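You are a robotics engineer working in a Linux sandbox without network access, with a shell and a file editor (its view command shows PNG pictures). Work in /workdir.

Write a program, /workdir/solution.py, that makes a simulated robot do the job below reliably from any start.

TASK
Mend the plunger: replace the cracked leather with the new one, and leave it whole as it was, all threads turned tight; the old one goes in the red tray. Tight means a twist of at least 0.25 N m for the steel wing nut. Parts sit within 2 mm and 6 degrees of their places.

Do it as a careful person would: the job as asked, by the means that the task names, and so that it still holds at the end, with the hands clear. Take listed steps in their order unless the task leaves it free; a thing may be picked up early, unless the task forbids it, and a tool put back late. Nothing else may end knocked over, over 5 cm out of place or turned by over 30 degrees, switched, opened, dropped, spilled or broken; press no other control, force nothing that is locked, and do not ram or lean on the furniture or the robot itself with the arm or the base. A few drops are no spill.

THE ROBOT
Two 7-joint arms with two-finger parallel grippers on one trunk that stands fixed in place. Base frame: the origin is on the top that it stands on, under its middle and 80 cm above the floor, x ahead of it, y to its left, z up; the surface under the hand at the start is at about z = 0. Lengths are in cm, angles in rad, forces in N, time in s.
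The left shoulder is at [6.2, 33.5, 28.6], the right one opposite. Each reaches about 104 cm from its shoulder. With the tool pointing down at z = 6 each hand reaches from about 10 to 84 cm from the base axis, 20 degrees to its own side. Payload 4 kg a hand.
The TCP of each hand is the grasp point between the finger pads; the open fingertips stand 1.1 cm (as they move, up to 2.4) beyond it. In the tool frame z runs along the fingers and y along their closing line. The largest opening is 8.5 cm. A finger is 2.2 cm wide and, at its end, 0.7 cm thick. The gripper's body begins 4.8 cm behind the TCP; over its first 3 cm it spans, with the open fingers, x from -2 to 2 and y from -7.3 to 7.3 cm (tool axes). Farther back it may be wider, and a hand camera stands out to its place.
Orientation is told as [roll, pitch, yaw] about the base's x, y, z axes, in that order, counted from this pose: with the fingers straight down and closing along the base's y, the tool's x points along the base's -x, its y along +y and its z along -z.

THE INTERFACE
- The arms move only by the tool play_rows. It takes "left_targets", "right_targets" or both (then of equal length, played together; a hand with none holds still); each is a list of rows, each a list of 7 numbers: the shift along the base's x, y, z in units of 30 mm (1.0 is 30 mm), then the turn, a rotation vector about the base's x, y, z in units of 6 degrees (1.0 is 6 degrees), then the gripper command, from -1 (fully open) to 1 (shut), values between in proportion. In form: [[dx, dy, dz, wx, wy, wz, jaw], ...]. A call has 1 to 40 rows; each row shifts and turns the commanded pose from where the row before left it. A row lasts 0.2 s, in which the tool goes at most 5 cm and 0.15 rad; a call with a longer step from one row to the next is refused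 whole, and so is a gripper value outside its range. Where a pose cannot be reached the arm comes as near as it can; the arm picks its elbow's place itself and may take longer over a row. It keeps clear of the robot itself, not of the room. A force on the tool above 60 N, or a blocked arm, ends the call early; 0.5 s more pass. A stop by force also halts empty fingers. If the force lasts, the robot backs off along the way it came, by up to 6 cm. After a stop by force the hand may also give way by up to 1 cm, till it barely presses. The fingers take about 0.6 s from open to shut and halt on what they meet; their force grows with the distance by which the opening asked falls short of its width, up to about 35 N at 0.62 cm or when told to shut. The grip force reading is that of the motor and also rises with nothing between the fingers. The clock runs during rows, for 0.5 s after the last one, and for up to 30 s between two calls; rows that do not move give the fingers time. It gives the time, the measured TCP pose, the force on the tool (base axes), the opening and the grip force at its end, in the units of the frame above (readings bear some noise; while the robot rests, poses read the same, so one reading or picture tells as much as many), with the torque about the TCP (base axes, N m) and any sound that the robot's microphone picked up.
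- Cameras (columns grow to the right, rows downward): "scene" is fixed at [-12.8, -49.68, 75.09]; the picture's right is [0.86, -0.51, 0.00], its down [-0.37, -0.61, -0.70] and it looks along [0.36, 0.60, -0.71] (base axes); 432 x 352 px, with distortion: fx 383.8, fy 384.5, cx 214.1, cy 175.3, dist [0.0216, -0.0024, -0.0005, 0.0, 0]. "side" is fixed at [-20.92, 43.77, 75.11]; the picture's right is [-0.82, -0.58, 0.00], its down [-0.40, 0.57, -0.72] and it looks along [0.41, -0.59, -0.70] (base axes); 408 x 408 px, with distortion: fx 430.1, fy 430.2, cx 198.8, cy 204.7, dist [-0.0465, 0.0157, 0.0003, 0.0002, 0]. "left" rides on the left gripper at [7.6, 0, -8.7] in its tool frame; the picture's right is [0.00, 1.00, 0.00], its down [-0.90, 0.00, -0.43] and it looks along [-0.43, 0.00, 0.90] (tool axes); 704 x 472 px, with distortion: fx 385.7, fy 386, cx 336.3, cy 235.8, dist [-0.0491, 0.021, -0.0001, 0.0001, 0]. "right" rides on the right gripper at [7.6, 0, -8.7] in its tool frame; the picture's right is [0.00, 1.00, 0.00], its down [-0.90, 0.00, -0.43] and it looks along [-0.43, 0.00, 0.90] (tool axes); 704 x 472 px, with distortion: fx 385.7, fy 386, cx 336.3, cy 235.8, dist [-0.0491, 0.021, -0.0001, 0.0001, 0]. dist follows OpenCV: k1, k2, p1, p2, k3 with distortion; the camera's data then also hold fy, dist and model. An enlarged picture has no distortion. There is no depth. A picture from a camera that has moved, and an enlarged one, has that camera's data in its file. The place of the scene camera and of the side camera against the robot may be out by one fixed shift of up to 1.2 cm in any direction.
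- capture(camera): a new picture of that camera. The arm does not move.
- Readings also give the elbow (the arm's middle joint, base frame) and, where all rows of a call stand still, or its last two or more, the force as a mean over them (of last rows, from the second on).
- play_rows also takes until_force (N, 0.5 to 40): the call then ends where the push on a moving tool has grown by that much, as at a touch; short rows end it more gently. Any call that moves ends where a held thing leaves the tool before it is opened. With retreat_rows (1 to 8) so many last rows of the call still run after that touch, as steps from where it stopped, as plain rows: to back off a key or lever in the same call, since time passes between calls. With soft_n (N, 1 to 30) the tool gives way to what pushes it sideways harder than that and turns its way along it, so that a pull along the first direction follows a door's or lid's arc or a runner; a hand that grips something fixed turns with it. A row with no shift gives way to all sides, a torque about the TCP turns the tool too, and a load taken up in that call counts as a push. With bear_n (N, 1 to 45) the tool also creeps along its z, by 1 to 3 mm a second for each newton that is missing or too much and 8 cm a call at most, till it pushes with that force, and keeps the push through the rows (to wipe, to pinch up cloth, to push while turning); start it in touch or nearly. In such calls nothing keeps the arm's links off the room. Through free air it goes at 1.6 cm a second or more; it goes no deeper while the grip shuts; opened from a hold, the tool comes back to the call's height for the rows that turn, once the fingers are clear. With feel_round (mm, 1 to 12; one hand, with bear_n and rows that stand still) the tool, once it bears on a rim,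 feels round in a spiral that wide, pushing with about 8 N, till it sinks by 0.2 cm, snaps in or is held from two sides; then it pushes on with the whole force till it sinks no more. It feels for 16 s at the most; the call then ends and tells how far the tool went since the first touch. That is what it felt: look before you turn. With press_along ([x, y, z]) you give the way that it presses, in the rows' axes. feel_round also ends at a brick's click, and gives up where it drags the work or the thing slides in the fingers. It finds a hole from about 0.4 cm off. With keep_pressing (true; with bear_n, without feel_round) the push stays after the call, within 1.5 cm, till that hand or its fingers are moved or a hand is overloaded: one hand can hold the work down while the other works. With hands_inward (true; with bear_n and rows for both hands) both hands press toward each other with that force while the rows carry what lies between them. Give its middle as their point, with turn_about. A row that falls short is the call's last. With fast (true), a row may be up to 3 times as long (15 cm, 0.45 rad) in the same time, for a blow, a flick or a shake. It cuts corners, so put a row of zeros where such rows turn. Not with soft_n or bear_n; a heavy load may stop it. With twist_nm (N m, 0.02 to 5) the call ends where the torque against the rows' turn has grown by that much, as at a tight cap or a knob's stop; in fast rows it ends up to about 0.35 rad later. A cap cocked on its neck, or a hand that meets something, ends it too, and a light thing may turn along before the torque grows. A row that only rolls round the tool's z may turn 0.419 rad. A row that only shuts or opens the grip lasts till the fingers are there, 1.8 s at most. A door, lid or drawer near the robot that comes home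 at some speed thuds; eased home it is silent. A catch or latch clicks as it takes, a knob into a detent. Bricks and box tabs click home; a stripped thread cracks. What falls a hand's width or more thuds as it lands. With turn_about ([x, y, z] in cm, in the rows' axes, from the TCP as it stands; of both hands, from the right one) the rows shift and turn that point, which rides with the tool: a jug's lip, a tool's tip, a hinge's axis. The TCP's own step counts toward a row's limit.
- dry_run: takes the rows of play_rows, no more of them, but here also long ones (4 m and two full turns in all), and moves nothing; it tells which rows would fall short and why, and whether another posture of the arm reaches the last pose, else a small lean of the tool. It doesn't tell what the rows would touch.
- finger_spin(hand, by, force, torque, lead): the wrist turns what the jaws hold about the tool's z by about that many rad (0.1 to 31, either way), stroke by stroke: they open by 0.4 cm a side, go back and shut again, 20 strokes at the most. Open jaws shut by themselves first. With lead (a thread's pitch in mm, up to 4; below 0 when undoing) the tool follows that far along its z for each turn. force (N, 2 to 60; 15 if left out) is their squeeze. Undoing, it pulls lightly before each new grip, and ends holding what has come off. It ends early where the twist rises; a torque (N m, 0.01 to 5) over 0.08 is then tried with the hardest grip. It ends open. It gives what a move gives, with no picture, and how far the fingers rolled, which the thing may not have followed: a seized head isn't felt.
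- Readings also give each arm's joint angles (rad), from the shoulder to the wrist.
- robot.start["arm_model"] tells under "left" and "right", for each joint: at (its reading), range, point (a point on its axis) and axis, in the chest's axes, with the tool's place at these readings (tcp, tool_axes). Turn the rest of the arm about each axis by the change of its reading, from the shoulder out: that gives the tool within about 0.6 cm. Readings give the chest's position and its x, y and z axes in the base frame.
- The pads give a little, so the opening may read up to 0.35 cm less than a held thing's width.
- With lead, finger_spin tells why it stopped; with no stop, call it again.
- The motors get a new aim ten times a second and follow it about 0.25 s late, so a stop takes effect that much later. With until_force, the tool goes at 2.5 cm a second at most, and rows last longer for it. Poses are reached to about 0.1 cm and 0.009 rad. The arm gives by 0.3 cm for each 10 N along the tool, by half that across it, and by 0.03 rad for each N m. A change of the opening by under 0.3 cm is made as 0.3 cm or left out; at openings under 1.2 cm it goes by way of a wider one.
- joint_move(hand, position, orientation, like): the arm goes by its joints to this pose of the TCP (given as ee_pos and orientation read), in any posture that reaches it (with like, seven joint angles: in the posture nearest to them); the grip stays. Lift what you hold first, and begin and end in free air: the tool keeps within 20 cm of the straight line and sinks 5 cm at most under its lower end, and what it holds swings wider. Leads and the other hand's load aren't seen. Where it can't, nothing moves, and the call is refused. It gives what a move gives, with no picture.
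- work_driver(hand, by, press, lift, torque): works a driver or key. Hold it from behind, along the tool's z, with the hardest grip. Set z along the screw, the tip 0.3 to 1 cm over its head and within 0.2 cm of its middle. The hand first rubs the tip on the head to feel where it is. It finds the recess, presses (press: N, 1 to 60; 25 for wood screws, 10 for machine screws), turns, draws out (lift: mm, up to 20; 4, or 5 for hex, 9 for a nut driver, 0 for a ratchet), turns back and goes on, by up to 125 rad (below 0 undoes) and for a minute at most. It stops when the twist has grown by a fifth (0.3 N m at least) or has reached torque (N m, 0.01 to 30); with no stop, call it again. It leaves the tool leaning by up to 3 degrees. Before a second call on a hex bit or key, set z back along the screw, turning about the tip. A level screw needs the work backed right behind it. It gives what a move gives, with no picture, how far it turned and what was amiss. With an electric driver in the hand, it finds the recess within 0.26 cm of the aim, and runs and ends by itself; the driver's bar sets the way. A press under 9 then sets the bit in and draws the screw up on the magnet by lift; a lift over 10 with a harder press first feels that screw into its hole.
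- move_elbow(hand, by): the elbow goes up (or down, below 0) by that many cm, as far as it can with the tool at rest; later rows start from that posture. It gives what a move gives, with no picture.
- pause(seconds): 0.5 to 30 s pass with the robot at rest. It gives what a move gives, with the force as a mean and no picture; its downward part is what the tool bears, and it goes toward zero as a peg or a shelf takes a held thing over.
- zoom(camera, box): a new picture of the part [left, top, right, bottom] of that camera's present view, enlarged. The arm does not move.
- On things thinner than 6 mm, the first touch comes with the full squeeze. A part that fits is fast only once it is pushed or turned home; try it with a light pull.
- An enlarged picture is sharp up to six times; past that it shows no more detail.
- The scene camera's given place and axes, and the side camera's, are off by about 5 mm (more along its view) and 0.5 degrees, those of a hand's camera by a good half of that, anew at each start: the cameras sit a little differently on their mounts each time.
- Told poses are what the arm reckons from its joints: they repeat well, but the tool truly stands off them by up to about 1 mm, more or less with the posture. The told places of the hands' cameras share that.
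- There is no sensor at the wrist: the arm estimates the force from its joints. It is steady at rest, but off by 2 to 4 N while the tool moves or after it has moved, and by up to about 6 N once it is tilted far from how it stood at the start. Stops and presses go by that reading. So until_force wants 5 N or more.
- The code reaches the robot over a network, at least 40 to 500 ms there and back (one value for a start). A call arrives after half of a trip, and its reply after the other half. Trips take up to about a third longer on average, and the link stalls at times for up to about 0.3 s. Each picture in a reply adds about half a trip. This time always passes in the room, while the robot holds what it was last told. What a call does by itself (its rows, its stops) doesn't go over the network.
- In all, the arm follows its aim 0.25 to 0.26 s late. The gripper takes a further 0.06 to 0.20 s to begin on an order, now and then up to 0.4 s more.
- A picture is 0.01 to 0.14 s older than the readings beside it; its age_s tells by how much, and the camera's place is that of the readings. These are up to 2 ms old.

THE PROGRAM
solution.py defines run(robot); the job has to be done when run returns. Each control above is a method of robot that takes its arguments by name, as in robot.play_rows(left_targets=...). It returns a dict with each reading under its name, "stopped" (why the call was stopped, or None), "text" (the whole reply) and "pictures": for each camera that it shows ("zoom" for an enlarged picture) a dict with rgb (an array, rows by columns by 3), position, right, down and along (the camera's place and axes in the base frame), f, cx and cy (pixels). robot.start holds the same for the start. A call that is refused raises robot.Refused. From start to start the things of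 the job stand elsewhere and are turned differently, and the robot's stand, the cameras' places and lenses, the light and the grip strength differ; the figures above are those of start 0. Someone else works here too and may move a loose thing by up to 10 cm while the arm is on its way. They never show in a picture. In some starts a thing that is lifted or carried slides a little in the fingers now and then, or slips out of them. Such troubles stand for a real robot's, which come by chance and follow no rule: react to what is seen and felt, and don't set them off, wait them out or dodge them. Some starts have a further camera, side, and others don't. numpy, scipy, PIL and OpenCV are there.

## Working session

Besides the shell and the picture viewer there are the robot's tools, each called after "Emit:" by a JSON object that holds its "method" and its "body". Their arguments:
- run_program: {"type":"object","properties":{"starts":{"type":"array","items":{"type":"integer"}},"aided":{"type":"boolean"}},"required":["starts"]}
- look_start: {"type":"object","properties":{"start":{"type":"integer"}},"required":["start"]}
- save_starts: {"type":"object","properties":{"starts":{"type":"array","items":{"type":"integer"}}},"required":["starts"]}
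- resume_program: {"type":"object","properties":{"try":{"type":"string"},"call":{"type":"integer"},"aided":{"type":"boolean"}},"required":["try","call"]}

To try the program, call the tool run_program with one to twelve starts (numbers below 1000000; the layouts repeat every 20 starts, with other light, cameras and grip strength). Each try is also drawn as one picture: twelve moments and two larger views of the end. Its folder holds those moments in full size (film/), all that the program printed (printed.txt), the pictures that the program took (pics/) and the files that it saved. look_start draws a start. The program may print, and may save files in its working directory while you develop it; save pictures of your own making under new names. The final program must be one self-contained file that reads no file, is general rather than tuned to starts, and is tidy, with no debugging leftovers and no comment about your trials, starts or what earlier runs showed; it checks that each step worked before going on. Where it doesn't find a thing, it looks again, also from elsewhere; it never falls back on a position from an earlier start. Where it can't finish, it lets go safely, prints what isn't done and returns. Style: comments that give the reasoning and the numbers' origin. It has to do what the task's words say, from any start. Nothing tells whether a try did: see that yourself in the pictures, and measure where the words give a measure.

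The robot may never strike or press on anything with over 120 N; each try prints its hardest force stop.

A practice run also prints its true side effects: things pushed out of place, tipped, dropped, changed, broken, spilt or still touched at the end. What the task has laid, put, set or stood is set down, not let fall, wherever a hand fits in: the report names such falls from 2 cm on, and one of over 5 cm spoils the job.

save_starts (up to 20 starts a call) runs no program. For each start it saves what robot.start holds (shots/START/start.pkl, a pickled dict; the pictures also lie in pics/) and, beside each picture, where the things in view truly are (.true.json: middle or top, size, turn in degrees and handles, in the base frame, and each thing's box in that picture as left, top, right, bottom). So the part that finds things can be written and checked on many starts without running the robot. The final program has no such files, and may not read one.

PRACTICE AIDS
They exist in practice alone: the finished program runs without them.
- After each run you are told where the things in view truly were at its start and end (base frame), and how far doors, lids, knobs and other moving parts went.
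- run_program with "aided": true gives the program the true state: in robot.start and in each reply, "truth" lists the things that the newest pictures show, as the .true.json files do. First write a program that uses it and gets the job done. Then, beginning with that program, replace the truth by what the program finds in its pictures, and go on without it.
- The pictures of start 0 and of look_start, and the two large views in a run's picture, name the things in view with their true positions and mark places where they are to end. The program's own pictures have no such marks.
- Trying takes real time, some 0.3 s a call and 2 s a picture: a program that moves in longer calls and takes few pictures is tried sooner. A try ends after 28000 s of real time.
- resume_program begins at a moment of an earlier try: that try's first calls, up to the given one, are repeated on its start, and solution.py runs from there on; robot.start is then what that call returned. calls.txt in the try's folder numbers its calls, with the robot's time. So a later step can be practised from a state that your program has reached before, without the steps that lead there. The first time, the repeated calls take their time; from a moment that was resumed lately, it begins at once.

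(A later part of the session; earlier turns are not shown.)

```bash
cd /workdir; cat dev/p3_vision.py
```

```text
# ---------------------------------------------------------------- pictures

def sample(image, pixels):
    """Bilinear lookup at any array of pixels; zero outside.  remap wants them as a 2-D block."""
    flat = pixels.reshape(-1, 2).astype(np.float32)
    block = np.pad(flat, ((0, 1024 - len(flat) % 1024), (0, 0))).reshape(-1, 1024, 2)
    values = cv2.remap(image, block, None, cv2.INTER_LINEAR).reshape(-1, *image.shape[2:])
    return values[:len(flat)].reshape(*pixels.shape[:-1], *image.shape[2:])


def edge_map(rgb):
    """Thin colour edges, as vectors at twice their direction's angle (so that the side that
    is lighter doesn't matter).  Their length saturates at 1 a few times above the picture's
    own grain: tan leather on wood then counts as much as brass on black, in any light."""
    lab = cv2.cvtColor(cv2.GaussianBlur(rgb.astype(np.float32) / 255, (0, 0), 1.0), cv2.COLOR_RGB2Lab)
    dv, du = np.gradient(lab, axis=(0, 1))
    cosine, sine = (du * du - dv * dv).sum(2), 2 * (du * dv).sum(2)
    strength, double = np.sqrt(np.hypot(cosine, sine)), np.arctan2(sine, cosine)
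    height, width = strength.shape
    pixels = np.dstack(np.meshgrid(np.arange(width), np.arange(height)))
    across = np.dstack([np.cos(double / 2), np.sin(double / 2)])
    ahead, behind = sample(strength, pixels + across), sample(strength, pixels - across)
    grain = np.median(strength)
    crest = (strength > ahead) & (strength >= behind) & (strength > 1.5 * grain)
    peak, ahead, behind, double = strength[crest], ahead[crest], behind[crest], double[crest]
    # A parabola through the three values gives the crest between the pixels.
    exact = pixels[crest] + across[crest] * (0.5 * (ahead - behind) / (2 * peak - ahead - behind))[:, None]
    vectors = np.c_[np.cos(double), np.sin(double)] * (peak ** 2 / (peak ** 2 + (3 * grain) ** 2))[:, None]
    edges = np.zeros((height, width, 2), np.float32)
    for corner in np.ndindex(2, 2):
        cell = np.floor(exact).astype(int) + corner
        share = (1 - np.abs(exact - cell)).prod(1)
        np.add.at(edges, (cell[:, 1].clip(0, height - 1), cell[:, 0].clip(0, width - 1)),
                  vectors * share[:, None])
    return edges


class View:
    """An undistorted picture of the hand's camera, with the tool's pose at that moment."""

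    def __init__(self, picture, tool, opening, mount):
        self.rgb, self.tool, self.opening = picture["rgb"], tool, opening
        self.f, self.centre = picture["f"], np.array([picture["cx"], picture["cy"]])
        self.told_eye = np.array(picture["position"], float)
        self.told_axes = np.array([picture["right"], picture["down"], picture["along"]], float).T
        self.edges, self.blurred = edge_map(self.rgb), {}
        self.smooth = cv2.GaussianBlur(self.rgb.astype(np.float32), (0, 0), 1.5)
        self.set_mount(mount)

    def set_mount(self, mount):
        """mount: the camera's shift and turn from its told place, in the tool's axes."""
        self.eye = self.told_eye + self.tool.R @ mount[:3]
        self.axes = turn(self.tool.R @ mount[3:]) @ self.told_axes

    def project(self, points):
        q = (points - self.eye) @ self.axes
        return self.centre + self.f * q[..., :2] / np.maximum(q[..., 2:], 0.1)

    def scale(self, point):
        """Pixels to the cm at that point."""
        return self.f / np.linalg.norm(point - self.eye)

    def outline(self, points, tangents):
        """Pixels of edge points and the edges' normals there."""
        pixels = self.project(points)
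        along = self.project(points + 0.01 * tangents) - pixels
        along /= np.linalg.norm(along, axis=-1, keepdims=True) + 1e-12
        return pixels, along[..., ::-1] * [-1, 1]

    def support(self, pixels, normals, blur):
        """1 on a clear edge of that direction, falling off over blur pixels; 0 on average in clutter."""
        if blur not in self.blurred:
            self.blurred[blur] = cv2.GaussianBlur(self.edges, (0, 0), blur) * np.float32(2.507 * blur)
        found = sample(self.blurred[blur], pixels)
        nu, nv = normals[..., 0], normals[..., 1]
        return np.minimum(found[..., 0] * (nu * nu - nv * nv) + found[..., 1] * 2 * nu * nv, 1.2)

    def sees(self, points, others=()):
        """Which points lie in the picture, hidden neither by a finger nor by the other things."""
        pixels = self.project(points)
        seen = ((pixels > 2) & (pixels < np.array(self.rgb.shape[1::-1]) - 3)).all(-1)
        eye, sight = (self.eye - self.tool.p) @ self.tool.R, (points - self.eye) @ self.tool.R
        for x in np.linspace(-1.15, 1.15, 7):       # slices through the 2.2 cm wide fingers
            share = (x - eye[0]) / np.minimum(sight[..., 0], -1e-6)
            outward = np.abs(eye[1] + share * sight[..., 1]) - self.opening / 2
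            back = fingertip(self.opening) - eye[2] - share * sight[..., 2]
            # A finger is 0.7 cm thick at its end, and its links spread out from there.
            seen &= ~((share < 1) & (back > -0.1) & (outward > 0) & (outward < 0.85 + 0.55 * back))
        for other in others:
            seen &= ~other.hides(self.eye, points)
        return seen

    def hue(self, points):
        """log(red / green) and log(blue / green), which shade and exposure hardly change."""
        logs = np.log(sample(self.smooth, self.project(points)) + 10)
        return logs[..., [0, 2]] - logs[..., 1:2]


def rate(support, normals):
    """A score from the support of a model's edges.  Edges of four directions are rated apart
    and all must do well, so that a straight rim nearby cannot pass for a part seen edge-on."""
    weights = np.cos(np.arctan2(normals[:, 1:], normals[:, :1]) - np.arange(4) * np.pi / 4) ** 6
    return np.sqrt((support @ weights / (weights.sum(0) + 1)).clip(0)).mean(-1) ** 2


def match(view, shape, middles, turns, step, others=()):
    """How well a shape matches, for each turn and each place of its middle (a grid of that step).
    Edges are blurred by half a step, so that none falls between two places."""
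    scores = np.zeros((len(turns), len(middles)))
    # Within a 10 cm tile the shape shows much the same edges.
    tiles = (middles[:, :2] - middles[:, :2].min(0)) // 10 @ [100, 1]
    for tile in np.unique(tiles):
        places = middles[tiles == tile]
        centre = places.mean(0)
        blur = round(max(1.0, 0.5 * step * view.scale(centre)), 1)
        shifts = ((places - centre) @ view.axes).astype(np.float32)[:, None]
        for index, R in enumerate(turns):
            model, some = Placed.about(shape, centre, R), slice(None, None, 1 + len(shape.points) // 150)
            points, tangents = model.points[some], model.tangents[some]
            shown = ~np.any([thing.hides(view.eye, points) for thing in (model, *others)], 0)
            _, normals = view.outline(points[shown], tangents[shown])
            q = shifts + ((points[shown] - view.eye) @ view.axes).astype(np.float32)
            support = view.support(view.centre + view.f * q[..., :2] / q[..., 2:].clip(0.1), normals, blur)
            scores[index, tiles == tile] = rate(support, normals)
    return scores


def search(view, shape, middles, turns, step, others=()):
    """Yields the matches from the best one down, each 2 cm at least from those before."""
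    scores = match(view, shape, middles, turns, step, others)
    best = scores.max(0)
    while best.max() >= 0:
        i = best.argmax()
        yield Placed.about(shape, middles[i], turns[scores[:, i].argmax()], best[i])
        best[apart(middles, middles[i]) < 2] = -1


def pull_to_edges(outlines, slack, blurs):
    """Gauss-Newton on the edge support.  outlines(x) gives (view, pixels, normals) for each
    view; x starts at zero and is held there by priors as wide as slack.  Returns x and
    the score."""
    x, prior = np.zeros(len(slack)), np.asarray(slack, float) ** -2
    for blur in blurs:
        for _ in range(5):
            now = outlines(x)
            slopes = np.array([np.concatenate([((moved[1] - pixels) * normals).sum(1) / 1e-4
                                               for (_, pixels, normals), moved in zip(now, outlines(x + nudge))])
                               for nudge in 1e-4 * np.eye(len(x))])
            behind, weight, ahead = (np.concatenate([view.support(pixels + side * normals, normals, blur).clip(0)
                                                     for view, pixels, normals in now]) for side in (-0.5, 0, 0.5))
            # Neighbouring points share their errors, so four of them count as one.
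            x += np.linalg.solve((slopes * weight) @ slopes.T / (4 * blur ** 2) + np.diag(prior),
                                 slopes @ (ahead - behind) / 4 - prior * x)
    return x, rate(weight, np.vstack([normals for _, _, normals in now]))


def fit(view, guess, shift, tilt, others=(), squash=0.0):
    """Refines a guess that is right to about 1.5 mm.  shift (cm along x, y, z) and tilt (degrees)
    say how far it may be out; squash, how oval the jaws may have pressed it."""
    facing = ~guess.hides(view.eye, guess.points)
    shown = facing & view.sees(guess.points, others)
    if shown.sum() < 20:
        return Placed(guess.shape, guess.p, guess.R)
    arms, tangents = guess.points[shown] - guess.middle, guess.tangents[shown]
    closing = view.tool.R[:, 1]
    crosswise = np.cross(closing, guess.axis)

    def outlines(x):
        change = turn(guess.R @ x[3:6]) @ (np.eye(3) - x[6] * np.outer(closing, closing)
                                           + x[7] * np.outer(crosswise, crosswise))
        return [(view, *view.outline(guess.middle + x[:3] + arms @ change.T, tangents @ change.T))]

    twist = 0 if guess.shape.round else max(tilt, 5)
    slack = np.r_[shift, np.radians([tilt, tilt, twist]), squash, squash / 4] + 1e-5
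    scale = view.scale(guess.middle)
    x, score = pull_to_edges(outlines, slack, [round(max(1.0, cm * scale), 1) for cm in (0.07, 0.04, 0.022)])
    # The few edges of a thing that is mostly hidden would fit almost anywhere, and count for less.
    return Placed.about(guess.shape, guess.middle + x[:3], turn(guess.R @ x[3:6]) @ guess.R,
                        score * min(1, shown.sum() / facing.sum() / 0.6))


def calibrate(views, rough):
    """The plunger's axis and the camera's true mount, from views with the hand turned to
    several sides: an error in the mount turns with the hand, while the plunger stays."""
    middles = rough + PLUNGER.middle + grid(around(1.4, 0.1), around(1.4, 0.1), [0])
    apparent = np.concatenate([next(search(view, PLUNGER, middles, [np.eye(3)], 0.1)).p[:2] for view in views])
    system = np.vstack([np.c_[np.eye(2), -view.tool.R[:2, :2]] for view in views])
    first = np.linalg.lstsq(system, apparent, rcond=None)[0]
    start = np.r_[first, 0, 0, 0, 0]
    plunger = Placed(PLUNGER, [*first[:2], 0])
    shown = []
    for view in views:
        view.set_mount(start[2:])
        shown.append(view.sees(plunger.points, [plunger]))

    def outlines(x):
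        for view in views:
            view.set_mount(start[2:] + x[2:])
        return [(view, *view.outline(plunger.points[s] + [*x[:2], 0], plunger.tangents[s]))
                for view, s in zip(views, shown)]

    # The mount is out by about 3 mm and 0.3 degrees, says the robot's description.
    x, score = pull_to_edges(outlines, [0.3, 0.3, 0.3, 0.3, 0.4, 0.005, 0.005, 0.005], (8, 6, 4, 3, 2, 1.5))
    return plunger.p + [*x[:2], 0], start[2:] + x[2:], score
```

```bash
cd /workdir; cat dev/p4_arm.py
```

```text
# ---------------------------------------------------------------- the bench and the arm

class Bench:
    """The top seen from above, in 2.5 mm cells, each with the hue that it first and last showed."""

    STEP = 0.25
    XS, YS = np.arange(-8, 40, STEP), np.arange(-42, 42, STEP)

    def __init__(self):
        self.cells = grid(self.XS, self.YS, [0]).reshape(len(self.XS), len(self.YS), 3)
        self.hue = np.full((len(self.XS), len(self.YS), 2), np.nan)
        self.first, self.wood = self.hue.copy(), None

    def update(self, view, others):
        # Under a flat line of sight, tall things would cover too much of the top.
        seen = view.sees(self.cells, others) & (apart(self.cells, view.eye) < 1.3 * view.eye[2])
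        self.hue[seen] = cv2.medianBlur(view.hue(self.cells)[..., [0, 1, 1]].copy(), 3)[seen][:, :2]
        self.first = np.where(np.isnan(self.first), self.hue, self.first)
        if self.wood is None:
            self.wood = np.median(self.hue[seen], axis=0)       # most of the first view is wood
        self.bare, self.first_bare = self.is_wood(self.hue), self.is_wood(self.first)
        self.red = self.hue[..., 0] - self.wood[0] > 0.4
        self.covered = ~(self.bare | np.isnan(self.hue[..., 0]))

    def is_wood(self, hue):
        """Wood strays by 0.1 at most from its hue, but a lamp's sheen pales it by up to 40 %."""
        pale = np.clip(hue @ self.wood / (self.wood @ self.wood), 0.6, 1.0)
        return np.linalg.norm(hue - pale[..., None] * self.wood, axis=-1) < 0.17

    def distance_to(self, mask):
        """For each cell, how far the nearest cell of the mask is."""
        return np.minimum(cv2.distanceTransform((~mask).astype(np.uint8), cv2.DIST_L2, 5) * self.STEP, 50)

    def look_up(self, table, points):
        i = np.rint((points[..., 0] - self.XS[0]) / self.STEP).astype(int).clip(0, len(self.XS) - 1)
        j = np.rint((points[..., 1] - self.YS[0]) / self.STEP).astype(int).clip(0, len(self.YS) - 1)
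        return table[i, j]


SHOULDER = np.array([6.2, -33.5, 28.6])
UPPER_ARM, FOREARM, HAND = 42.1, 31.4, 31.0       # between the joints' points in the robot's arm model
# The robot's own post, its foot and the two arms' columns, as (x, y, radius, top).
ROBOT = [(0, 0, 1.7, 200), (0, 0, 5.0, 9), (6.2, -33.5, 4.8, 36), (6.2, 33.5, 4.8, 36)]


def hand_balls(opening):
    """Balls (x, y, z, radius, in the tool's axes) that enclose fingers, links, camera and wrist."""
    tip, half = fingertip(opening), opening / 2
    balls = [(0, 0, -8.5, 4.0), (-4.5, 0, -9, 2.3), (7.8, 0, -9.8, 2.8)]
    balls += [(0, 0, z, 4.7) for z in (-13, -18, -23, -27, -31)]
    for side in (1, -1):
        balls += [(x, side * (half + 0.35), tip - 0.5, 0.5) for x in (-0.6, 0.6)]
        balls += [(0, side * (half + 0.6), tip - 2.3, 1.2), (0, side * (half + 0.7), tip - 4.3, 1.4),
                  (0, side * (half + 2.0), tip - 5.1, 1.4), (0, side * (half / 2 + 3.1), -6.3, 2.1),
                  (5.5, side * 2.3, -14, 2.5)]
    return np.array(balls)


def wrist_roll(pose):
    """How far the last joint is from its middle, where the camera points 25 degrees to the
    left of the line from the shoulder to the wrist."""
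    return pose.yaw - (bearing(pose.p - HAND * pose.R[:, 2] - SHOULDER) - 155)


def comfortable(pose):
    """A quick test of the joints' ranges: the elbow folds no further than to bring the wrist within
    about 25 cm of the shoulder, the wrist bends by 117 degrees and rolls by 175 either way."""
    wrist = pose.p - HAND * pose.R[:, 2] - SHOULDER
    span = np.linalg.norm(wrist)
    if not 25.5 < span < UPPER_ARM + FOREARM - 1:
        return False
    eased = np.degrees(np.arccos((span ** 2 + FOREARM ** 2 - UPPER_ARM ** 2) / (2 * span * FOREARM)))
    return angle_between(pose.R[:, 2], wrist / span) - eased < 112 and abs(wrist_roll(pose)) < 165


def strain(pose):
    """A cost that grows toward the ends of the last joint's range."""
    roll = abs(wrist_roll(pose))
    return roll / 150 + max(0, roll - 130) / 30


FELL_SHORT = "the arm fell short of its pose"


class Arm:
    """Moves one hand to absolute poses.  Rows count from the commanded pose, which the robot
    does not tell, so it is kept here as aim."""

    def __init__(self, robot, side):
        self.robot, self.side = robot, side
        # The hand starts at yaw 0, with its last joint wound far to one side or the other.
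        self.aim = Pose([0, 0, 0], 0 if robot.start[side + "_joint angles"][6] > 0 else -360)
        self.read(robot.start)
        self.aim, self.asked = self.pose, self.opening
        self.mount = np.zeros(6)
        picture = robot.start["pictures"][side]
        self.frame = np.array(picture["rgb"].shape[1::-1])
        self.f, self.centre = picture["f"], np.array([picture["cx"], picture["cy"]])
        self.eye = (picture["position"] - self.pose.p) @ self.pose.R
        self.axes = self.pose.R.T @ np.array([picture["right"], picture["down"], picture["along"]]).T

    def read(self, reply):
        R = Rotation.from_euler("xyz", reply[self.side + "_orientation"]).as_matrix() @ FINGERS_DOWN
        self.pose = Pose.from_axes(reply[self.side + "_ee_pos"], R, self.aim.yaw)
        self.opening = reply[self.side + "_opening"]
        self.force = np.array(reply[self.side + "_force"])
        self.twist = reply[self.side + "_wrist_torque"][2]

    def rows(self, path):
        """Rows for (pose, opening) pairs, and the pose at which they end.  Shifts are given in
        whole 0.1 mm and turns in whole mrad, as finer ones get lost; the rest is carried over."""
        p, R, rows = self.aim.p, self.aim.R, []
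        for pose, opening in path:
            shift = np.round(pose.p - p, 2)
            rotvec = np.round(Rotation.from_matrix(pose.R @ R.T).as_rotvec(), 3)
            p, R = p + shift, turn(rotvec) @ R
            rows.append(np.r_[shift / 3, np.degrees(rotvec) / 6, np.clip(1 - opening / 4.25, -1, 1)].tolist())
        return {self.side + "_targets": rows}, Pose.from_axes(p, R, path[-1][0].yaw)

    def move(self, *way, step=3.0, roll=22.0, rest=0, **options):
        """Goes through poses and openings (plain numbers) in turn; returns why it was stopped, if it was."""
        path, pose, opening = [], self.aim, self.asked
        for goal in way:
            if isinstance(goal, Pose):
                path += [(between, opening) for between in pose.steps_to(goal, step, roll)]
                pose = goal
            else:
                opening = goal
                path.append((pose, opening))
        path += [(pose, opening)] * rest
        for first in range(0, len(path), 40):
            piece, start = path[first:first + 40], self.aim
            rows, end = self.rows(piece)
            try:
                reply = self.robot.play_rows(**rows, **options)
            except self.robot.Refused as why:
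                raise Trouble(f"a move was refused ({why})") from why
            self.aim, self.asked = end, piece[-1][1]
            self.read(reply)
            short = "out of reach" in reply["text"] and self.pose.off(self.aim) > 0.3
            stopped = reply["stopped"] or (FELL_SHORT if short else None)
            if stopped:
                # The reply says whether the command now lies on the rows' line or at the measured pose.
                line = end.p - start.p
                if "line" in stopped and np.linalg.norm(line) > 0.3:
                    self.aim = start.toward(end, (self.pose.p - start.p) @ line / (line @ line))
                else:
                    nearest = min((pose for pose, _ in piece), key=self.pose.off)
                    self.aim = self.pose = Pose.from_axes(self.pose.p, self.pose.R, nearest.yaw)
                return stopped
        return None

    def can_reach(self, way):
        path, pose = [], self.aim
        for goal in way:
            path += [(between, self.asked) for between in
                     (pose.toward(goal, share) for share in (0.25, 0.5, 0.75, 1.0))]
            pose = goal
        try:
            return "every row is in reach" in self.robot.dry_run(**self.rows(path)[0])["text"]
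        except self.robot.Refused:
            return False

    def look(self, point=None, radius=None):
        """The whole view, or that much round a point, enlarged.  Either comes without distortion."""
        middle, half = self.frame / 2, self.frame / 2
        if point is not None:
            q = ((point - self.pose.p) @ self.pose.R - self.eye) @ self.axes
            depth = max(q[2], 1.0)
            half = half * np.clip(self.f * radius / depth / half[1], 1 / 6, 1)    # sharp up to six times
            middle = np.clip(self.centre + self.f * q[:2] / depth, half, self.frame - half)
        reply = self.robot.zoom(camera=self.side, box=[int(x) for x in (*(middle - half), *(middle + half))])
        return View(reply["pictures"]["zoom"], self.pose, self.opening, self.mount)
```

```bash
cd /workdir; sed -n 1,430p dev/p5_job.py
```

```text
# ---------------------------------------------------------------- the job

# The hand starts high over the bench and works below the tall presses that stand at its far side.
HIGH, FAR_SIDE = 42.0, 35.0
# From these the camera overlooks the bench between the robot and the presses.
OVERLOOKS = [Pose(p, yaw) for p, yaw in (([22, -5, 32], -180), ([14, -12, 32], -180), ([18, 14, 32], -180),
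                                         ([22, -16, 32], -120), ([20, 8, 32], -90), ([8, -14, 34], -150))]
# A model that has SEEN of its edges borne out is taken to be there; a thing in full view scores about
# 0.7.  Among thousands of turns tried on clutter the best may reach 0.57, so only above SURE is a search over.
SEEN, SURE = 0.45, 0.6
CLUTTER_LOW, CLUTTER_TOP = 1.5, 4.2     # the heights of the other loose things near the plunger
PLATE_TOP, PLATE_REACH = 1.0, 6.8       # the plunger's green plate with its lugs and bolts
STEEPEST = 50       # a part goes on the rod only if held within so many degrees of the tool's axis
# The task asks for 0.25 N m, and the wrist's reading strays by up to 0.25 N m from its zero.
TIGHT = 0.55
YAWS = np.arange(-270, 121, 15)


class Job:
    def __init__(self, robot):
        self.robot, self.arm, self.bench = robot, Arm(robot, "right"), Bench()
        self.nut = Part("wing nut", NUT, STEEL, NUT_SEAT, [NUT_HUB, NUT_WING_TIPS, NUT_FACES],
                        [(0, 0), (126, 0), (90, 19), (90, -19)], 38)
        self.spreader = Part("spreader", SPREADER, BRASS, SPREADER_SEAT, [SPREADER_HUB, SPREADER_DISC],
                             [(0, 0), (116, 0), (180, 0), (25, 0)], 62)
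        self.old, self.new = (Part(name, LEATHER, colour, LEATHER_SEAT, [LEATHER_WALL, LEATHER_FOOT],
                                   [(0, 0), (180, 0), (25, 0), (90, 0)], 100)
                              for name, colour in (("cracked leather", GREY), ("new leather", TAN)))
        self.parts = [self.nut, self.spreader, self.old, self.new]
        self.axis = self.tray = None        # foot of the plunger's axis; the tray, as Placed
        self.stroke = None                  # the yaws between which the hand turns the nut
        self.held = self.grip = None        # the part in the fingers, and how it was taken
        self.in_hand = None                 # that part as Placed in the tool's axes
        self.held_at = 0.0                  # the opening at which it was taken
        self.bound_for = self.arm.pose      # the end of the last way through free air
        self.barred = []                    # those of them that came to nothing: the arm fell short, or touched

    # ------------------------------------------------------------ room and routes

    def on_rod(self, part):
        return part.place is not None and apart(part.place.p, self.axis) < 0.3 \
            and part.place.tilt < 20 and part.seat - 0.3 < part.place.p[2] < ROD_TOP

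    def obstacles(self, but=None):
        """Standing cylinders that the hand must avoid, and how far each cell of the bench is from the
        plunger's plate and from clutter.  To fetch or mount a part (but), it may go close round the rod."""
        bench, pillars = self.bench, list(ROBOT)
        clutter, plate = bench.covered.copy(), np.zeros_like(bench.covered)
        if self.axis is not None:
            pillars += [(*self.axis[:2], 3.0, 3.4), *Placed(ROD, self.axis).pillars()]    # stem with set screw, rod
            if but is None:
                pillars.append((*self.axis[:2], 2.9, 12.0))
            plate = (apart(bench.cells, self.axis) < PLATE_REACH) & ~bench.bare & ~bench.first_bare
        if self.tray is not None:
            pillars += [(x, y, 0.15, TRAY_RIM) for x, y, _ in self.tray.points[::2]]
            clutter &= np.abs((bench.cells - self.tray.p) @ self.tray.R).max(-1) > 6.5
        for part in self.parts:
            if part.place is not None:
                # What shows round a part is that part, unless it was there before the part fell.
                clutter &= (apart(bench.cells, part.place.middle) > part.shape.size + 0.8) \
                    | ~bench.first_bare & (part.fell and part is not self.new)
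                pillars += [] if part is but else part.place.pillars()
        return np.array(pillars), bench.distance_to(plate), bench.distance_to(clutter & ~plate)

    def clearance(self, pose, opening, obstacles, load=False):
        """The hand's least distance from what it must not touch (with load, also that of what it holds),
        and from all clutter, were it as tall as the tallest."""
        balls, (pillars, to_plate, to_clutter) = hand_balls(opening), obstacles
        if load and self.held:
            balls = np.vstack([balls, np.pad(self.in_hand.points[::6], ((0, 0), (0, 1)))])
        centres, radii = pose.p + balls[:, :3] @ pose.R.T, balls[:, 3:]
        heights = centres[:, 2:]
        if (heights - radii).min() < -0.05:
            return -1, -1

        def gaps(beside, above):
            return (np.where((beside > 0) & (above > 0), np.hypot(beside, above), np.maximum(beside, above))
                    - radii).min(1)

        def above(table, top):
            return gaps(self.bench.look_up(table, centres)[:, None], heights - top)

        body = balls[:, 2] < -4
        return min(gaps(apart(centres[:, None], pillars[:, :3]) - pillars[:, 2], heights - pillars[:, 3]).min(),
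                   gaps(FAR_SIDE - centres[:, :1], heights - (HIGH - 6))[body].min(),
                   above(to_plate, PLATE_TOP).min(), above(to_clutter, CLUTTER_LOW)[body].min()), \
            above(to_clutter, CLUTTER_TOP).min()

    def route(self, goal, opening, then=()):
        """Up, across and down to the goal, as low and as straight as is clear; else by the middle of
        the bench, where the upright hand can turn freely.  None if the arm can go neither way."""
        start, obstacles = self.arm.aim, self.obstacles()

        def ways(by_middle):
            for rise, bend in ((0, 0), (3, 0), (3, 6), (8, 0), (8, 6), (14, 0), (14, 10), (20, 0), (20, 10)):
                z = min(max(start.p[2], goal.p[2]) + rise, max(start.p[2], 35))
                if by_middle:
                    leave, arrive = (pose.level(min(z, max(pose.p[2], 15))) for pose in (start, goal))
                    yield [leave, Pose([23, bend, z], start.yaw), Pose([23, bend, z], goal.yaw), arrive, goal]
                else:
                    half = start.toward(goal, 0.5).level(z)
                    yield [start.level(z), half.at(half.p + [bend, 0, 0]), goal.level(z), goal]

        def clear(way):
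            across = [pose for a, b in zip(way, way[1:-1]) for pose in a.steps_to(b, 2.0)]
            # Wherever the hand stands now, it has to be able to leave.
            return all(comfortable(pose) and min(self.clearance(pose, opening, obstacles, load=True)) > 0.3
                       for pose in across if pose.off(way[0]) > 1 or way[0].p[2] < 25)

        for by_middle, tries in ((False, 1), (True, 3)):
            for way in islice(filter(clear, ways(by_middle)), tries):
                if self.arm.can_reach([*way, *then]):
                    return way
        return None

    def choose(self, options, opening):
        """The cheapest of the options (cost, the poses to be at, anything else) that the arm
        can reach, and the way to its first pose.  Close neighbours of one that failed are passed over."""
        failed = list(self.barred)
        for _, poses, *more in sorted(options, key=lambda option: option[0]):
            if len(failed) < len(self.barred) + 40 and all(poses[0].off(pose) > 1.5 for pose in failed):
                way = self.route(poses[0], opening, poses[1:])
                if way:
                    return way, poses, *more
                failed.append(poses[0])
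        raise Trouble("the hand finds no clear way there")

    def move(self, *way, **options):
        """Moves; tells whether the touch or twist that was asked for ended the move."""
        stopped = self.arm.move(*way, **options)
        if self.held and self.arm.opening < max(self.held_at - 0.4, self.grip.squeeze + 0.12):
            part, self.held = self.held, None
            part.fell = True
            raise Trouble(f"the {part.name} slipped out of the fingers")
        if stopped == FELL_SHORT:
            self.barred.append(self.bound_for)
        if stopped == FELL_SHORT or stopped and not {"until_force", "twist_nm"} & set(options):
            raise Trouble(stopped)
        return bool(stopped)

    def follow(self, way, opening=None):
        """A move through free air, at whose end the hand must be where it was sent."""
        if not way:
            raise Trouble("the hand finds no clear way there")
        self.bound_for = way[-1]
        self.move(*([] if opening is None else [opening]), *way)
        if self.arm.pose.off(way[-1]) > 0.3:    # more than the arm's own 1 mm and 0.009 rad: the aim has drifted
            self.arm.aim = self.arm.pose
            self.move(way[-1])

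    def go(self, goal, opening):
        self.follow(self.route(goal, opening), opening)

    def centre(self, target, point=(0, 0, 0), within=0.06):
        """Brings a point of the tool right over the target.  A move leaves up to 1 mm, and
        such small ones overshoot, so only half of what is missing is asked for."""
        for _ in range(3):
            error = (target - self.arm.pose.p - self.arm.pose.R @ point) * [1, 1, 0]
            if np.linalg.norm(error) < within:
                break
            self.move(self.arm.aim.at(self.arm.aim.p + error * (0.5 if np.linalg.norm(error) < 0.15 else 1)))

    # ------------------------------------------------------------ looking

    def carried(self, pose=None):
        """The held part in the base frame, with the hand as it is or at that pose."""
        pose = pose or self.arm.pose
        return Placed(self.held.shape, pose.p + pose.R @ self.in_hand.p, pose.R @ self.in_hand.R)

    def in_the_way(self, but=None):
        """The things that may hide a part: the rod and what is on it or in the hand."""
        things = [Placed(ROD, self.axis)] + [part.place for part in self.parts
                                             if part is not but and self.on_rod(part)]
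        return things + ([self.carried()] if self.held and self.held is not but else [])

    def survey(self):
        view = self.arm.look()
        others = [] if self.axis is None else [Placed(PLUNGER_BULK, self.axis)]
        if self.held:
            load = self.carried()
            others.append(Placed(Shape(circles=[(load.shape.size, z) for z in (-2, 2)],
                                       rings=[(0, load.shape.size, -2, 2)]), load.middle))
        self.bench.update(view, others)
        return view

    def overlooks(self):
        """Whole views of the bench: from where the hand is, then from one overlook after another."""
        yield self.survey()
        for pose in OVERLOOKS:
            way = pose.off(self.arm.pose) > 1 and self.route(pose, self.arm.asked if self.held else 0.0)
            if way:
                self.follow(way, None if self.held else 0.0)    # shut fingers hide the least
                yield self.survey()

    def has_its_colour(self, part, view, place):
        body = place.p + part.shape.body @ place.R.T
        hues = view.hue(body[view.sees(body, self.in_the_way(part))]) - self.bench.wood
        return part.matches(hues).sum() > part.colour.share * len(hues)

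    def accept(self, part, view, found, least=SEEN):
        """The fit, if it is good and of the part's colour.  Depth is the least sure thing in a
        picture, so a part that seems sunk in the bench is drawn up the line of sight."""
        if found.score < least or not self.has_its_colour(part, view, found):
            return None
        sight = (view.eye - found.middle) / (view.eye - found.middle)[2]
        return Placed(part.shape, found.p + sight * max(0, -found.bottom), found.R, found.score)

    def inspect(self, part, guess):
        """A close look for the part within 1 cm of the guess: its place, or None if it is not there."""
        view, others = self.arm.look(guess.middle, part.shape.size + 1.2), self.in_the_way(part)
        middles = guess.middle + grid(around(1.0, 0.1), around(1.0, 0.1), [0])
        rough = next(search(view, part.shape, middles, part.turns(guess.R, 90 if guess.tilt < 10 else 15), 0.1, others))
        # Most likely it stands just as guessed; else it leans, or lies on something.
        level = fit(view, rough, (0.15, 0.15, 0.03), 0.5, others)
        free = fit(view, fit(view, rough, (0.3, 0.3, 0.5), 10, others), (0.3, 0.3, 0.5), 10, others)
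        return self.accept(part, view, free if free.score > level.score + 0.05 or guess.tilt > 5 else level)

    def inspect_fallen(self, part, middle, reach):
        """A close look for the part within that reach, however it is turned.  So many fits
        are tried that the best of them has to be well above chance."""
        view, others = self.arm.look(middle, part.shape.size + reach), self.in_the_way(part)
        middles, turns = middle + grid(around(reach, 0.2), around(reach, 0.2), [0]), part.all_turns()
        scores, fits = match(view, part.shape, middles, turns, 0.26, others), []
        for index in np.argsort(-scores.max(1))[:50]:
            rough = Placed.about(part.shape, middles[scores[index].argmax()], turns[index])
            for _ in range(3):
                rough = fit(view, rough, (0.4, 0.4, 0.6), 10, others)
            fits.append(rough)
        fits.sort(key=lambda place: -place.score)
        return next(filter(None, (self.accept(part, view, place, SEEN + 0.05) for place in fits[:10])), None)

    def inspect_rod(self, part):
        """A close look for the part at any height on the rod."""
        view, others = self.arm.look(self.axis + UP * (part.seat + ROD_TOP + 1.5) / 2, 4.0), self.in_the_way(part)
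        middles = self.axis + part.shape.middle + grid(around(0.1, 0.1), around(0.1, 0.1),
                                                       np.arange(part.seat, ROD_TOP, 0.1))
        rough = next(search(view, part.shape, middles, part.turns(np.eye(3)), 0.1, others))
        return self.accept(part, view, fit(view, rough, (0.1, 0.1, 0.1), 2, others))

    def inspect_hand(self):
        """Looks how the held part sits: it may have slid or swung between the pads."""
        part, expected, tool = self.held, self.carried(), self.arm.pose.R
        view, others = self.arm.look(expected.middle, part.shape.size + 0.8), self.in_the_way(part)
        middles = expected.middle + grid(around(1.5, 0.1), around(0.2, 0.2), around(1.5, 0.1)) @ tool.T
        swung = [turn(tool[:, 1] * np.radians(a)) @ expected.R for a in around(48, 4)]
        spun = [turn(tool[:, 2] * np.radians(a)) @ expected.R for a in around(45, 7.5)]
        guesses = [expected] + [next(search(view, part.shape, middles, turns, 0.1, others)) for turns in (swung, spun)]
        found = max((fit(view, guess, (0.15, 0.15, 0.15), 2.5, others, squash=0.06 if part.shape is LEATHER else 0)
                     for guess in guesses), key=lambda place: place.score)
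        if found.score < SEEN:
            found = self.inspect_fallen(part, expected.middle, 1.0)
        if found is None:
            raise Trouble(f"the {part.name} cannot be made out in the fingers")
        self.in_hand = Placed(part.shape, (found.p - self.arm.pose.p) @ tool, tool.T @ found.R)
        return found

    def guesses(self, part, view):
        """The likeliest places of the part in a whole view."""
        cells = self.bench.cells + UP
        coloured = part.matches(view.hue(cells) - self.bench.wood) & view.sees(cells, self.in_the_way(part))
        marked = cv2.blur(coloured.astype(np.float32), (9, 9)) > 0.6 * part.colour.share     # over 2 x 2 cm
        for other in self.parts:
            if other is not part and other.place is not None and not self.on_rod(other):
                marked &= apart(cells, other.place.middle) > 2
        # Where that colour is new, it is most likely the part's; elsewhere it may be a daisy's or a bolt's.
        new = self.bench.distance_to(part.matches(self.bench.first - self.bench.wood)) > 1
        guesses = []
        for region in (marked & new, marked & ~new):
            found = []
            for rest in (part.rests if part.fell else part.rests[:1]) if region.any() else []:
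                height = -Placed.about(part.shape, np.zeros(3), rest).bottom
                found += islice(search(view, part.shape, self.bench.cells[region] + UP * height,
                                       part.turns(rest, step=15), Bench.STEP), 3)
            found.sort(key=lambda guess: -guess.score)
            guesses += [guess for i, guess in enumerate(found) if guess.score > 0.15
                        and all(apart(guess.middle, better.middle) > 1.5 for better in found[:i])][:3]
        return guesses

    def find(self, part):
        """Searches rod and bench for the part; after a fall, also the top of the plunger."""
        def looks():
            for count, view in enumerate(self.overlooks()):
                part.fell |= count > 1      # not to be seen standing, so it may have been knocked over
                shows_rod = view.sees(self.axis[None] + UP * 10)[0]
                if shows_rod and (part is not self.new or part.fell):
                    yield self.inspect_rod(part)
                for guess in self.guesses(part, view):
                    yield self.inspect_fallen(part, guess.middle, 1.4) if part.fell else self.inspect(part, guess)
                if shows_rod and part.fell:
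                    yield self.inspect_fallen(part, self.axis + UP * 9, 2.6)

        finds = []
        for found in filter(None, looks()):
            finds.append(found)
            if found.score > SURE or not part.fell:
                break
        if not finds:
            raise GiveUp(f"the {part.name} is nowhere to be seen")
        part.place = max(finds, key=lambda place: place.score)

    def find_tray(self):
        for view in self.overlooks():
            red = self.bench.distance_to(~self.bench.red) > 0.8
            places = self.bench.cells[(self.bench.distance_to(red) < 4) & ~self.bench.bare]     # glare may pale much of it
            if len(places):
                others = self.in_the_way()
                turns = [spin(a) for a in range(0, 180, 5)]
                rough = next(search(view, TRAY, places + TRAY.middle, turns, Bench.STEP, others))
                found = fit(view, rough, (0.3, 0.3, 0), 0, others)
                if found.score > SEEN:
                    self.tray = found
                    return
        raise GiveUp("the red tray is nowhere to be seen")

    def find_plunger(self):
        """Finds its circles among all that is not wood, then goes round it to learn its axis and the camera's mount."""
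        for view in self.overlooks():
            places = self.bench.cells[self.bench.distance_to(self.bench.covered) < 1]
            rough = next(search(view, PLUNGER, places + PLUNGER.middle, [np.eye(3)], Bench.STEP))
            if rough.score < 0.3:
                continue
            self.axis = rough.p
            low, high = self.choose_stroke()
            # The axis is as yet known to 1 cm, so the hand keeps that much farther from the robot's post.
            beside, views = self.axis + self.axis / np.linalg.norm(self.axis), [self.arm.look(self.axis + UP * 9, 4.5)]
            for yaw, z in ((low + 30, 22), (low, 15.5), (low + 60, 15.5), (high, 15.5), (high - 60, 15.5)):
                way = self.route(Pose(beside + UP * z, yaw), 7.0)
                if way:
                    self.follow(way, 7.0)
                    views.append(self.arm.look(self.axis + UP * 9, 4.5))
            axis, mount, score = calibrate(views, self.axis)
            if score > SEEN and np.ptp([view.tool.yaw for view in views]) > 90:
                self.axis, self.arm.mount = axis, mount
                self.choose_stroke()
                for part in (self.old, self.spreader):
                    part.place = Placed(part.shape, axis + UP * part.seat)
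                return
        raise GiveUp("the plunger is nowhere to be seen")

    def choose_stroke(self):
        """Half a turn of the hand round the rod, as near the wrist's middle as the camera's
        room beside the robot's post allows."""
        obstacles = (np.array(ROBOT), *self.obstacles()[1:])
        for low in range(-180, -221, -10):
            poses = [Pose(self.axis + UP * 12.3, yaw) for yaw in range(low, low + 181, 10)]
            if all(self.clearance(pose, 6.0, obstacles)[0] > 2.0 for pose in poses):
                break
        self.stroke = low, low + 180
        return self.stroke

    # ------------------------------------------------------------ taking and setting down

    def upward(self, part, grip, R):
        """What is to point up when a part that is turned by R in the tool's axes is set down: its top, or
        either side of the cracked leather.  A nut held by its faces is laid with its wings level."""
        axis = R[:, 1] if grip is NUT_FACES else R[:, 2]
        return -axis if (part is self.old or grip is NUT_FACES) and axis[2] > 0 else axis

    def stances(self, place, grip):
        """Tool poses that close along one of the grip's lines, pitched about it, each with the two
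        points at which the pads are to meet the part.  The pads' friction forgives a line that is
        20 degrees off, so the jaws stay level that far."""
        middle, shifts = place.p + place.axis * grip.height, [0] if place.tilt < 10 else [0, -0.55, 0.55]
        for line in np.array(grip.lines) @ place.R.T:
            slope, yaw = 90 - angle_between(line, UP), (bearing(line) - 90) % 360
            contacts = middle + np.outer([-0.5, 0.5], line) * grip.width
            for turns, pitch, shift in grid([0, -360], around(70, 5), shifts) if abs(slope) < 45 else []:
                pose = Pose.leaning(middle, yaw + turns, slope - np.clip(slope, -20.5, 20.5), pitch)
                if comfortable(pose):
                    yield pose.at(middle + pose.R @ [shift, 0, grip.depth - fingertip(grip.width)]), contacts

    def grasps(self, part):
        """Ways to take the part where it lies, with their costs.  Best is a tool along the part's axis."""
        place, obstacles = part.place, self.obstacles(but=part)
        floor = 0.0 if self.on_rod(part) else max(place.bottom, TRAY_FLOOR * self.is_in_tray(part))
        # After a miss, chance has a say in the costs, so that the same way is not tried for ever.
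        dice = np.random.default_rng(part.misses)
        for rank, grip in enumerate(part.grips):
            tip = fingertip(grip.width)
            for pose, contacts in self.stances(place, grip):
                # The fingertips' corners stay 2 mm off the spreader's disc and 1 mm off the bench.
                if grip.shoulder:
                    lowest = ((pose.tips(grip.width) - place.p) @ place.axis).min()
                    pose = pose.at(pose.p + place.axis * np.clip(grip.shoulder + 0.2 - lowest, 0, 0.6))
                pose = pose.up(max(0, floor + 0.1 - pose.tips(grip.width)[:, 2].min()))
                # The part must meet the pads well inside their rims, and the fingers nowhere sooner.
                q = (np.vstack([contacts, place.points]) - pose.p) @ pose.R
                inside = np.minimum(1.1 - np.abs(q[:, 0]), tip - q[:, 2])
                bite = inside[:2].min()
                if bite < (0.1 if grip is NUT_WING_TIPS else 0.3) or np.ptp(q[inside > -0.1, 1]) > grip.width + 0.3:
                    continue
                # All along their way in, the fingers must be free: else they might pinch the tray's wall, too.
                room, to_clutter = np.min([self.clearance(pose, opening, obstacles)
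                                           for opening in np.arange(grip.opening, grip.width, -1.1)], axis=0)
                if room < 0.1:
                    continue
                top = self.upward(part, grip, pose.R.T @ place.R)
                skew = angle_between(top, -UP)
                # To stand the part up, the hand can lean 65 degrees with its camera above, else 50.
                left = max(0, skew - (65 if top[0] > 0 else 50)) + 250 * (grip is NUT_FACES)
                # The wings are best square to the fingers, and out of their way.
                wings = 0 if part.shape.round else 1 - np.abs(place.R[:, 0] @ pose.R[:, :2]).max()
                awry = abs(q[0, 0]) + abs(q[0, 2] - q[1, 2])
                cost = skew / 12 + left / 10 + 5 * (left > part.steady) + 2 * rank + 20 * wings + awry + strain(pose) - min(room, 1.5) \
                    - 2 * min(to_clutter, 1.0) - 20 * min(bite, 0.4) + 2 * part.misses * dice.random()
                back = UP - pose.R[:, 1] * pose.R[2, 1]     # upward, but between the jaws
                hover = pose.level(ROD_TOP + 4.5) if self.on_rod(part) else pose.at(pose.p + 8 * back)
                yield cost, [hover, pose], grip, bite

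    def take(self, part):
        """Takes the part, looking again from above it and once more with the fingers round it."""
        for _ in range(4):
            planned, options = part.place, list(self.grasps(part))
            if not self.on_rod(part) and (not options or part.misses % 3 == 2):
                return self.drag(part)
            way, (hover, grasp), grip, bite = self.choose(options, 7.0)
            self.follow(way, grip.opening)
            part.place = self.inspect(part, planned)
            if part.place is None:
                raise Trouble(f"the {part.name} is no longer where it was")
            shift = part.place.middle - planned.middle
            wings = 1 if part.shape.round else abs(part.place.R[:, 0] @ planned.R[:, 0])
            if np.linalg.norm(shift) < 0.5 and min(part.place.axis @ planned.axis, wings) > np.cos(np.radians(4)):
                break
        else:
            raise Trouble(f"the {part.name} does not stay in one place")
        # Its lowest point tells best how far down the fingers may go.
        shift[2] = part.place.bottom - planned.bottom
```

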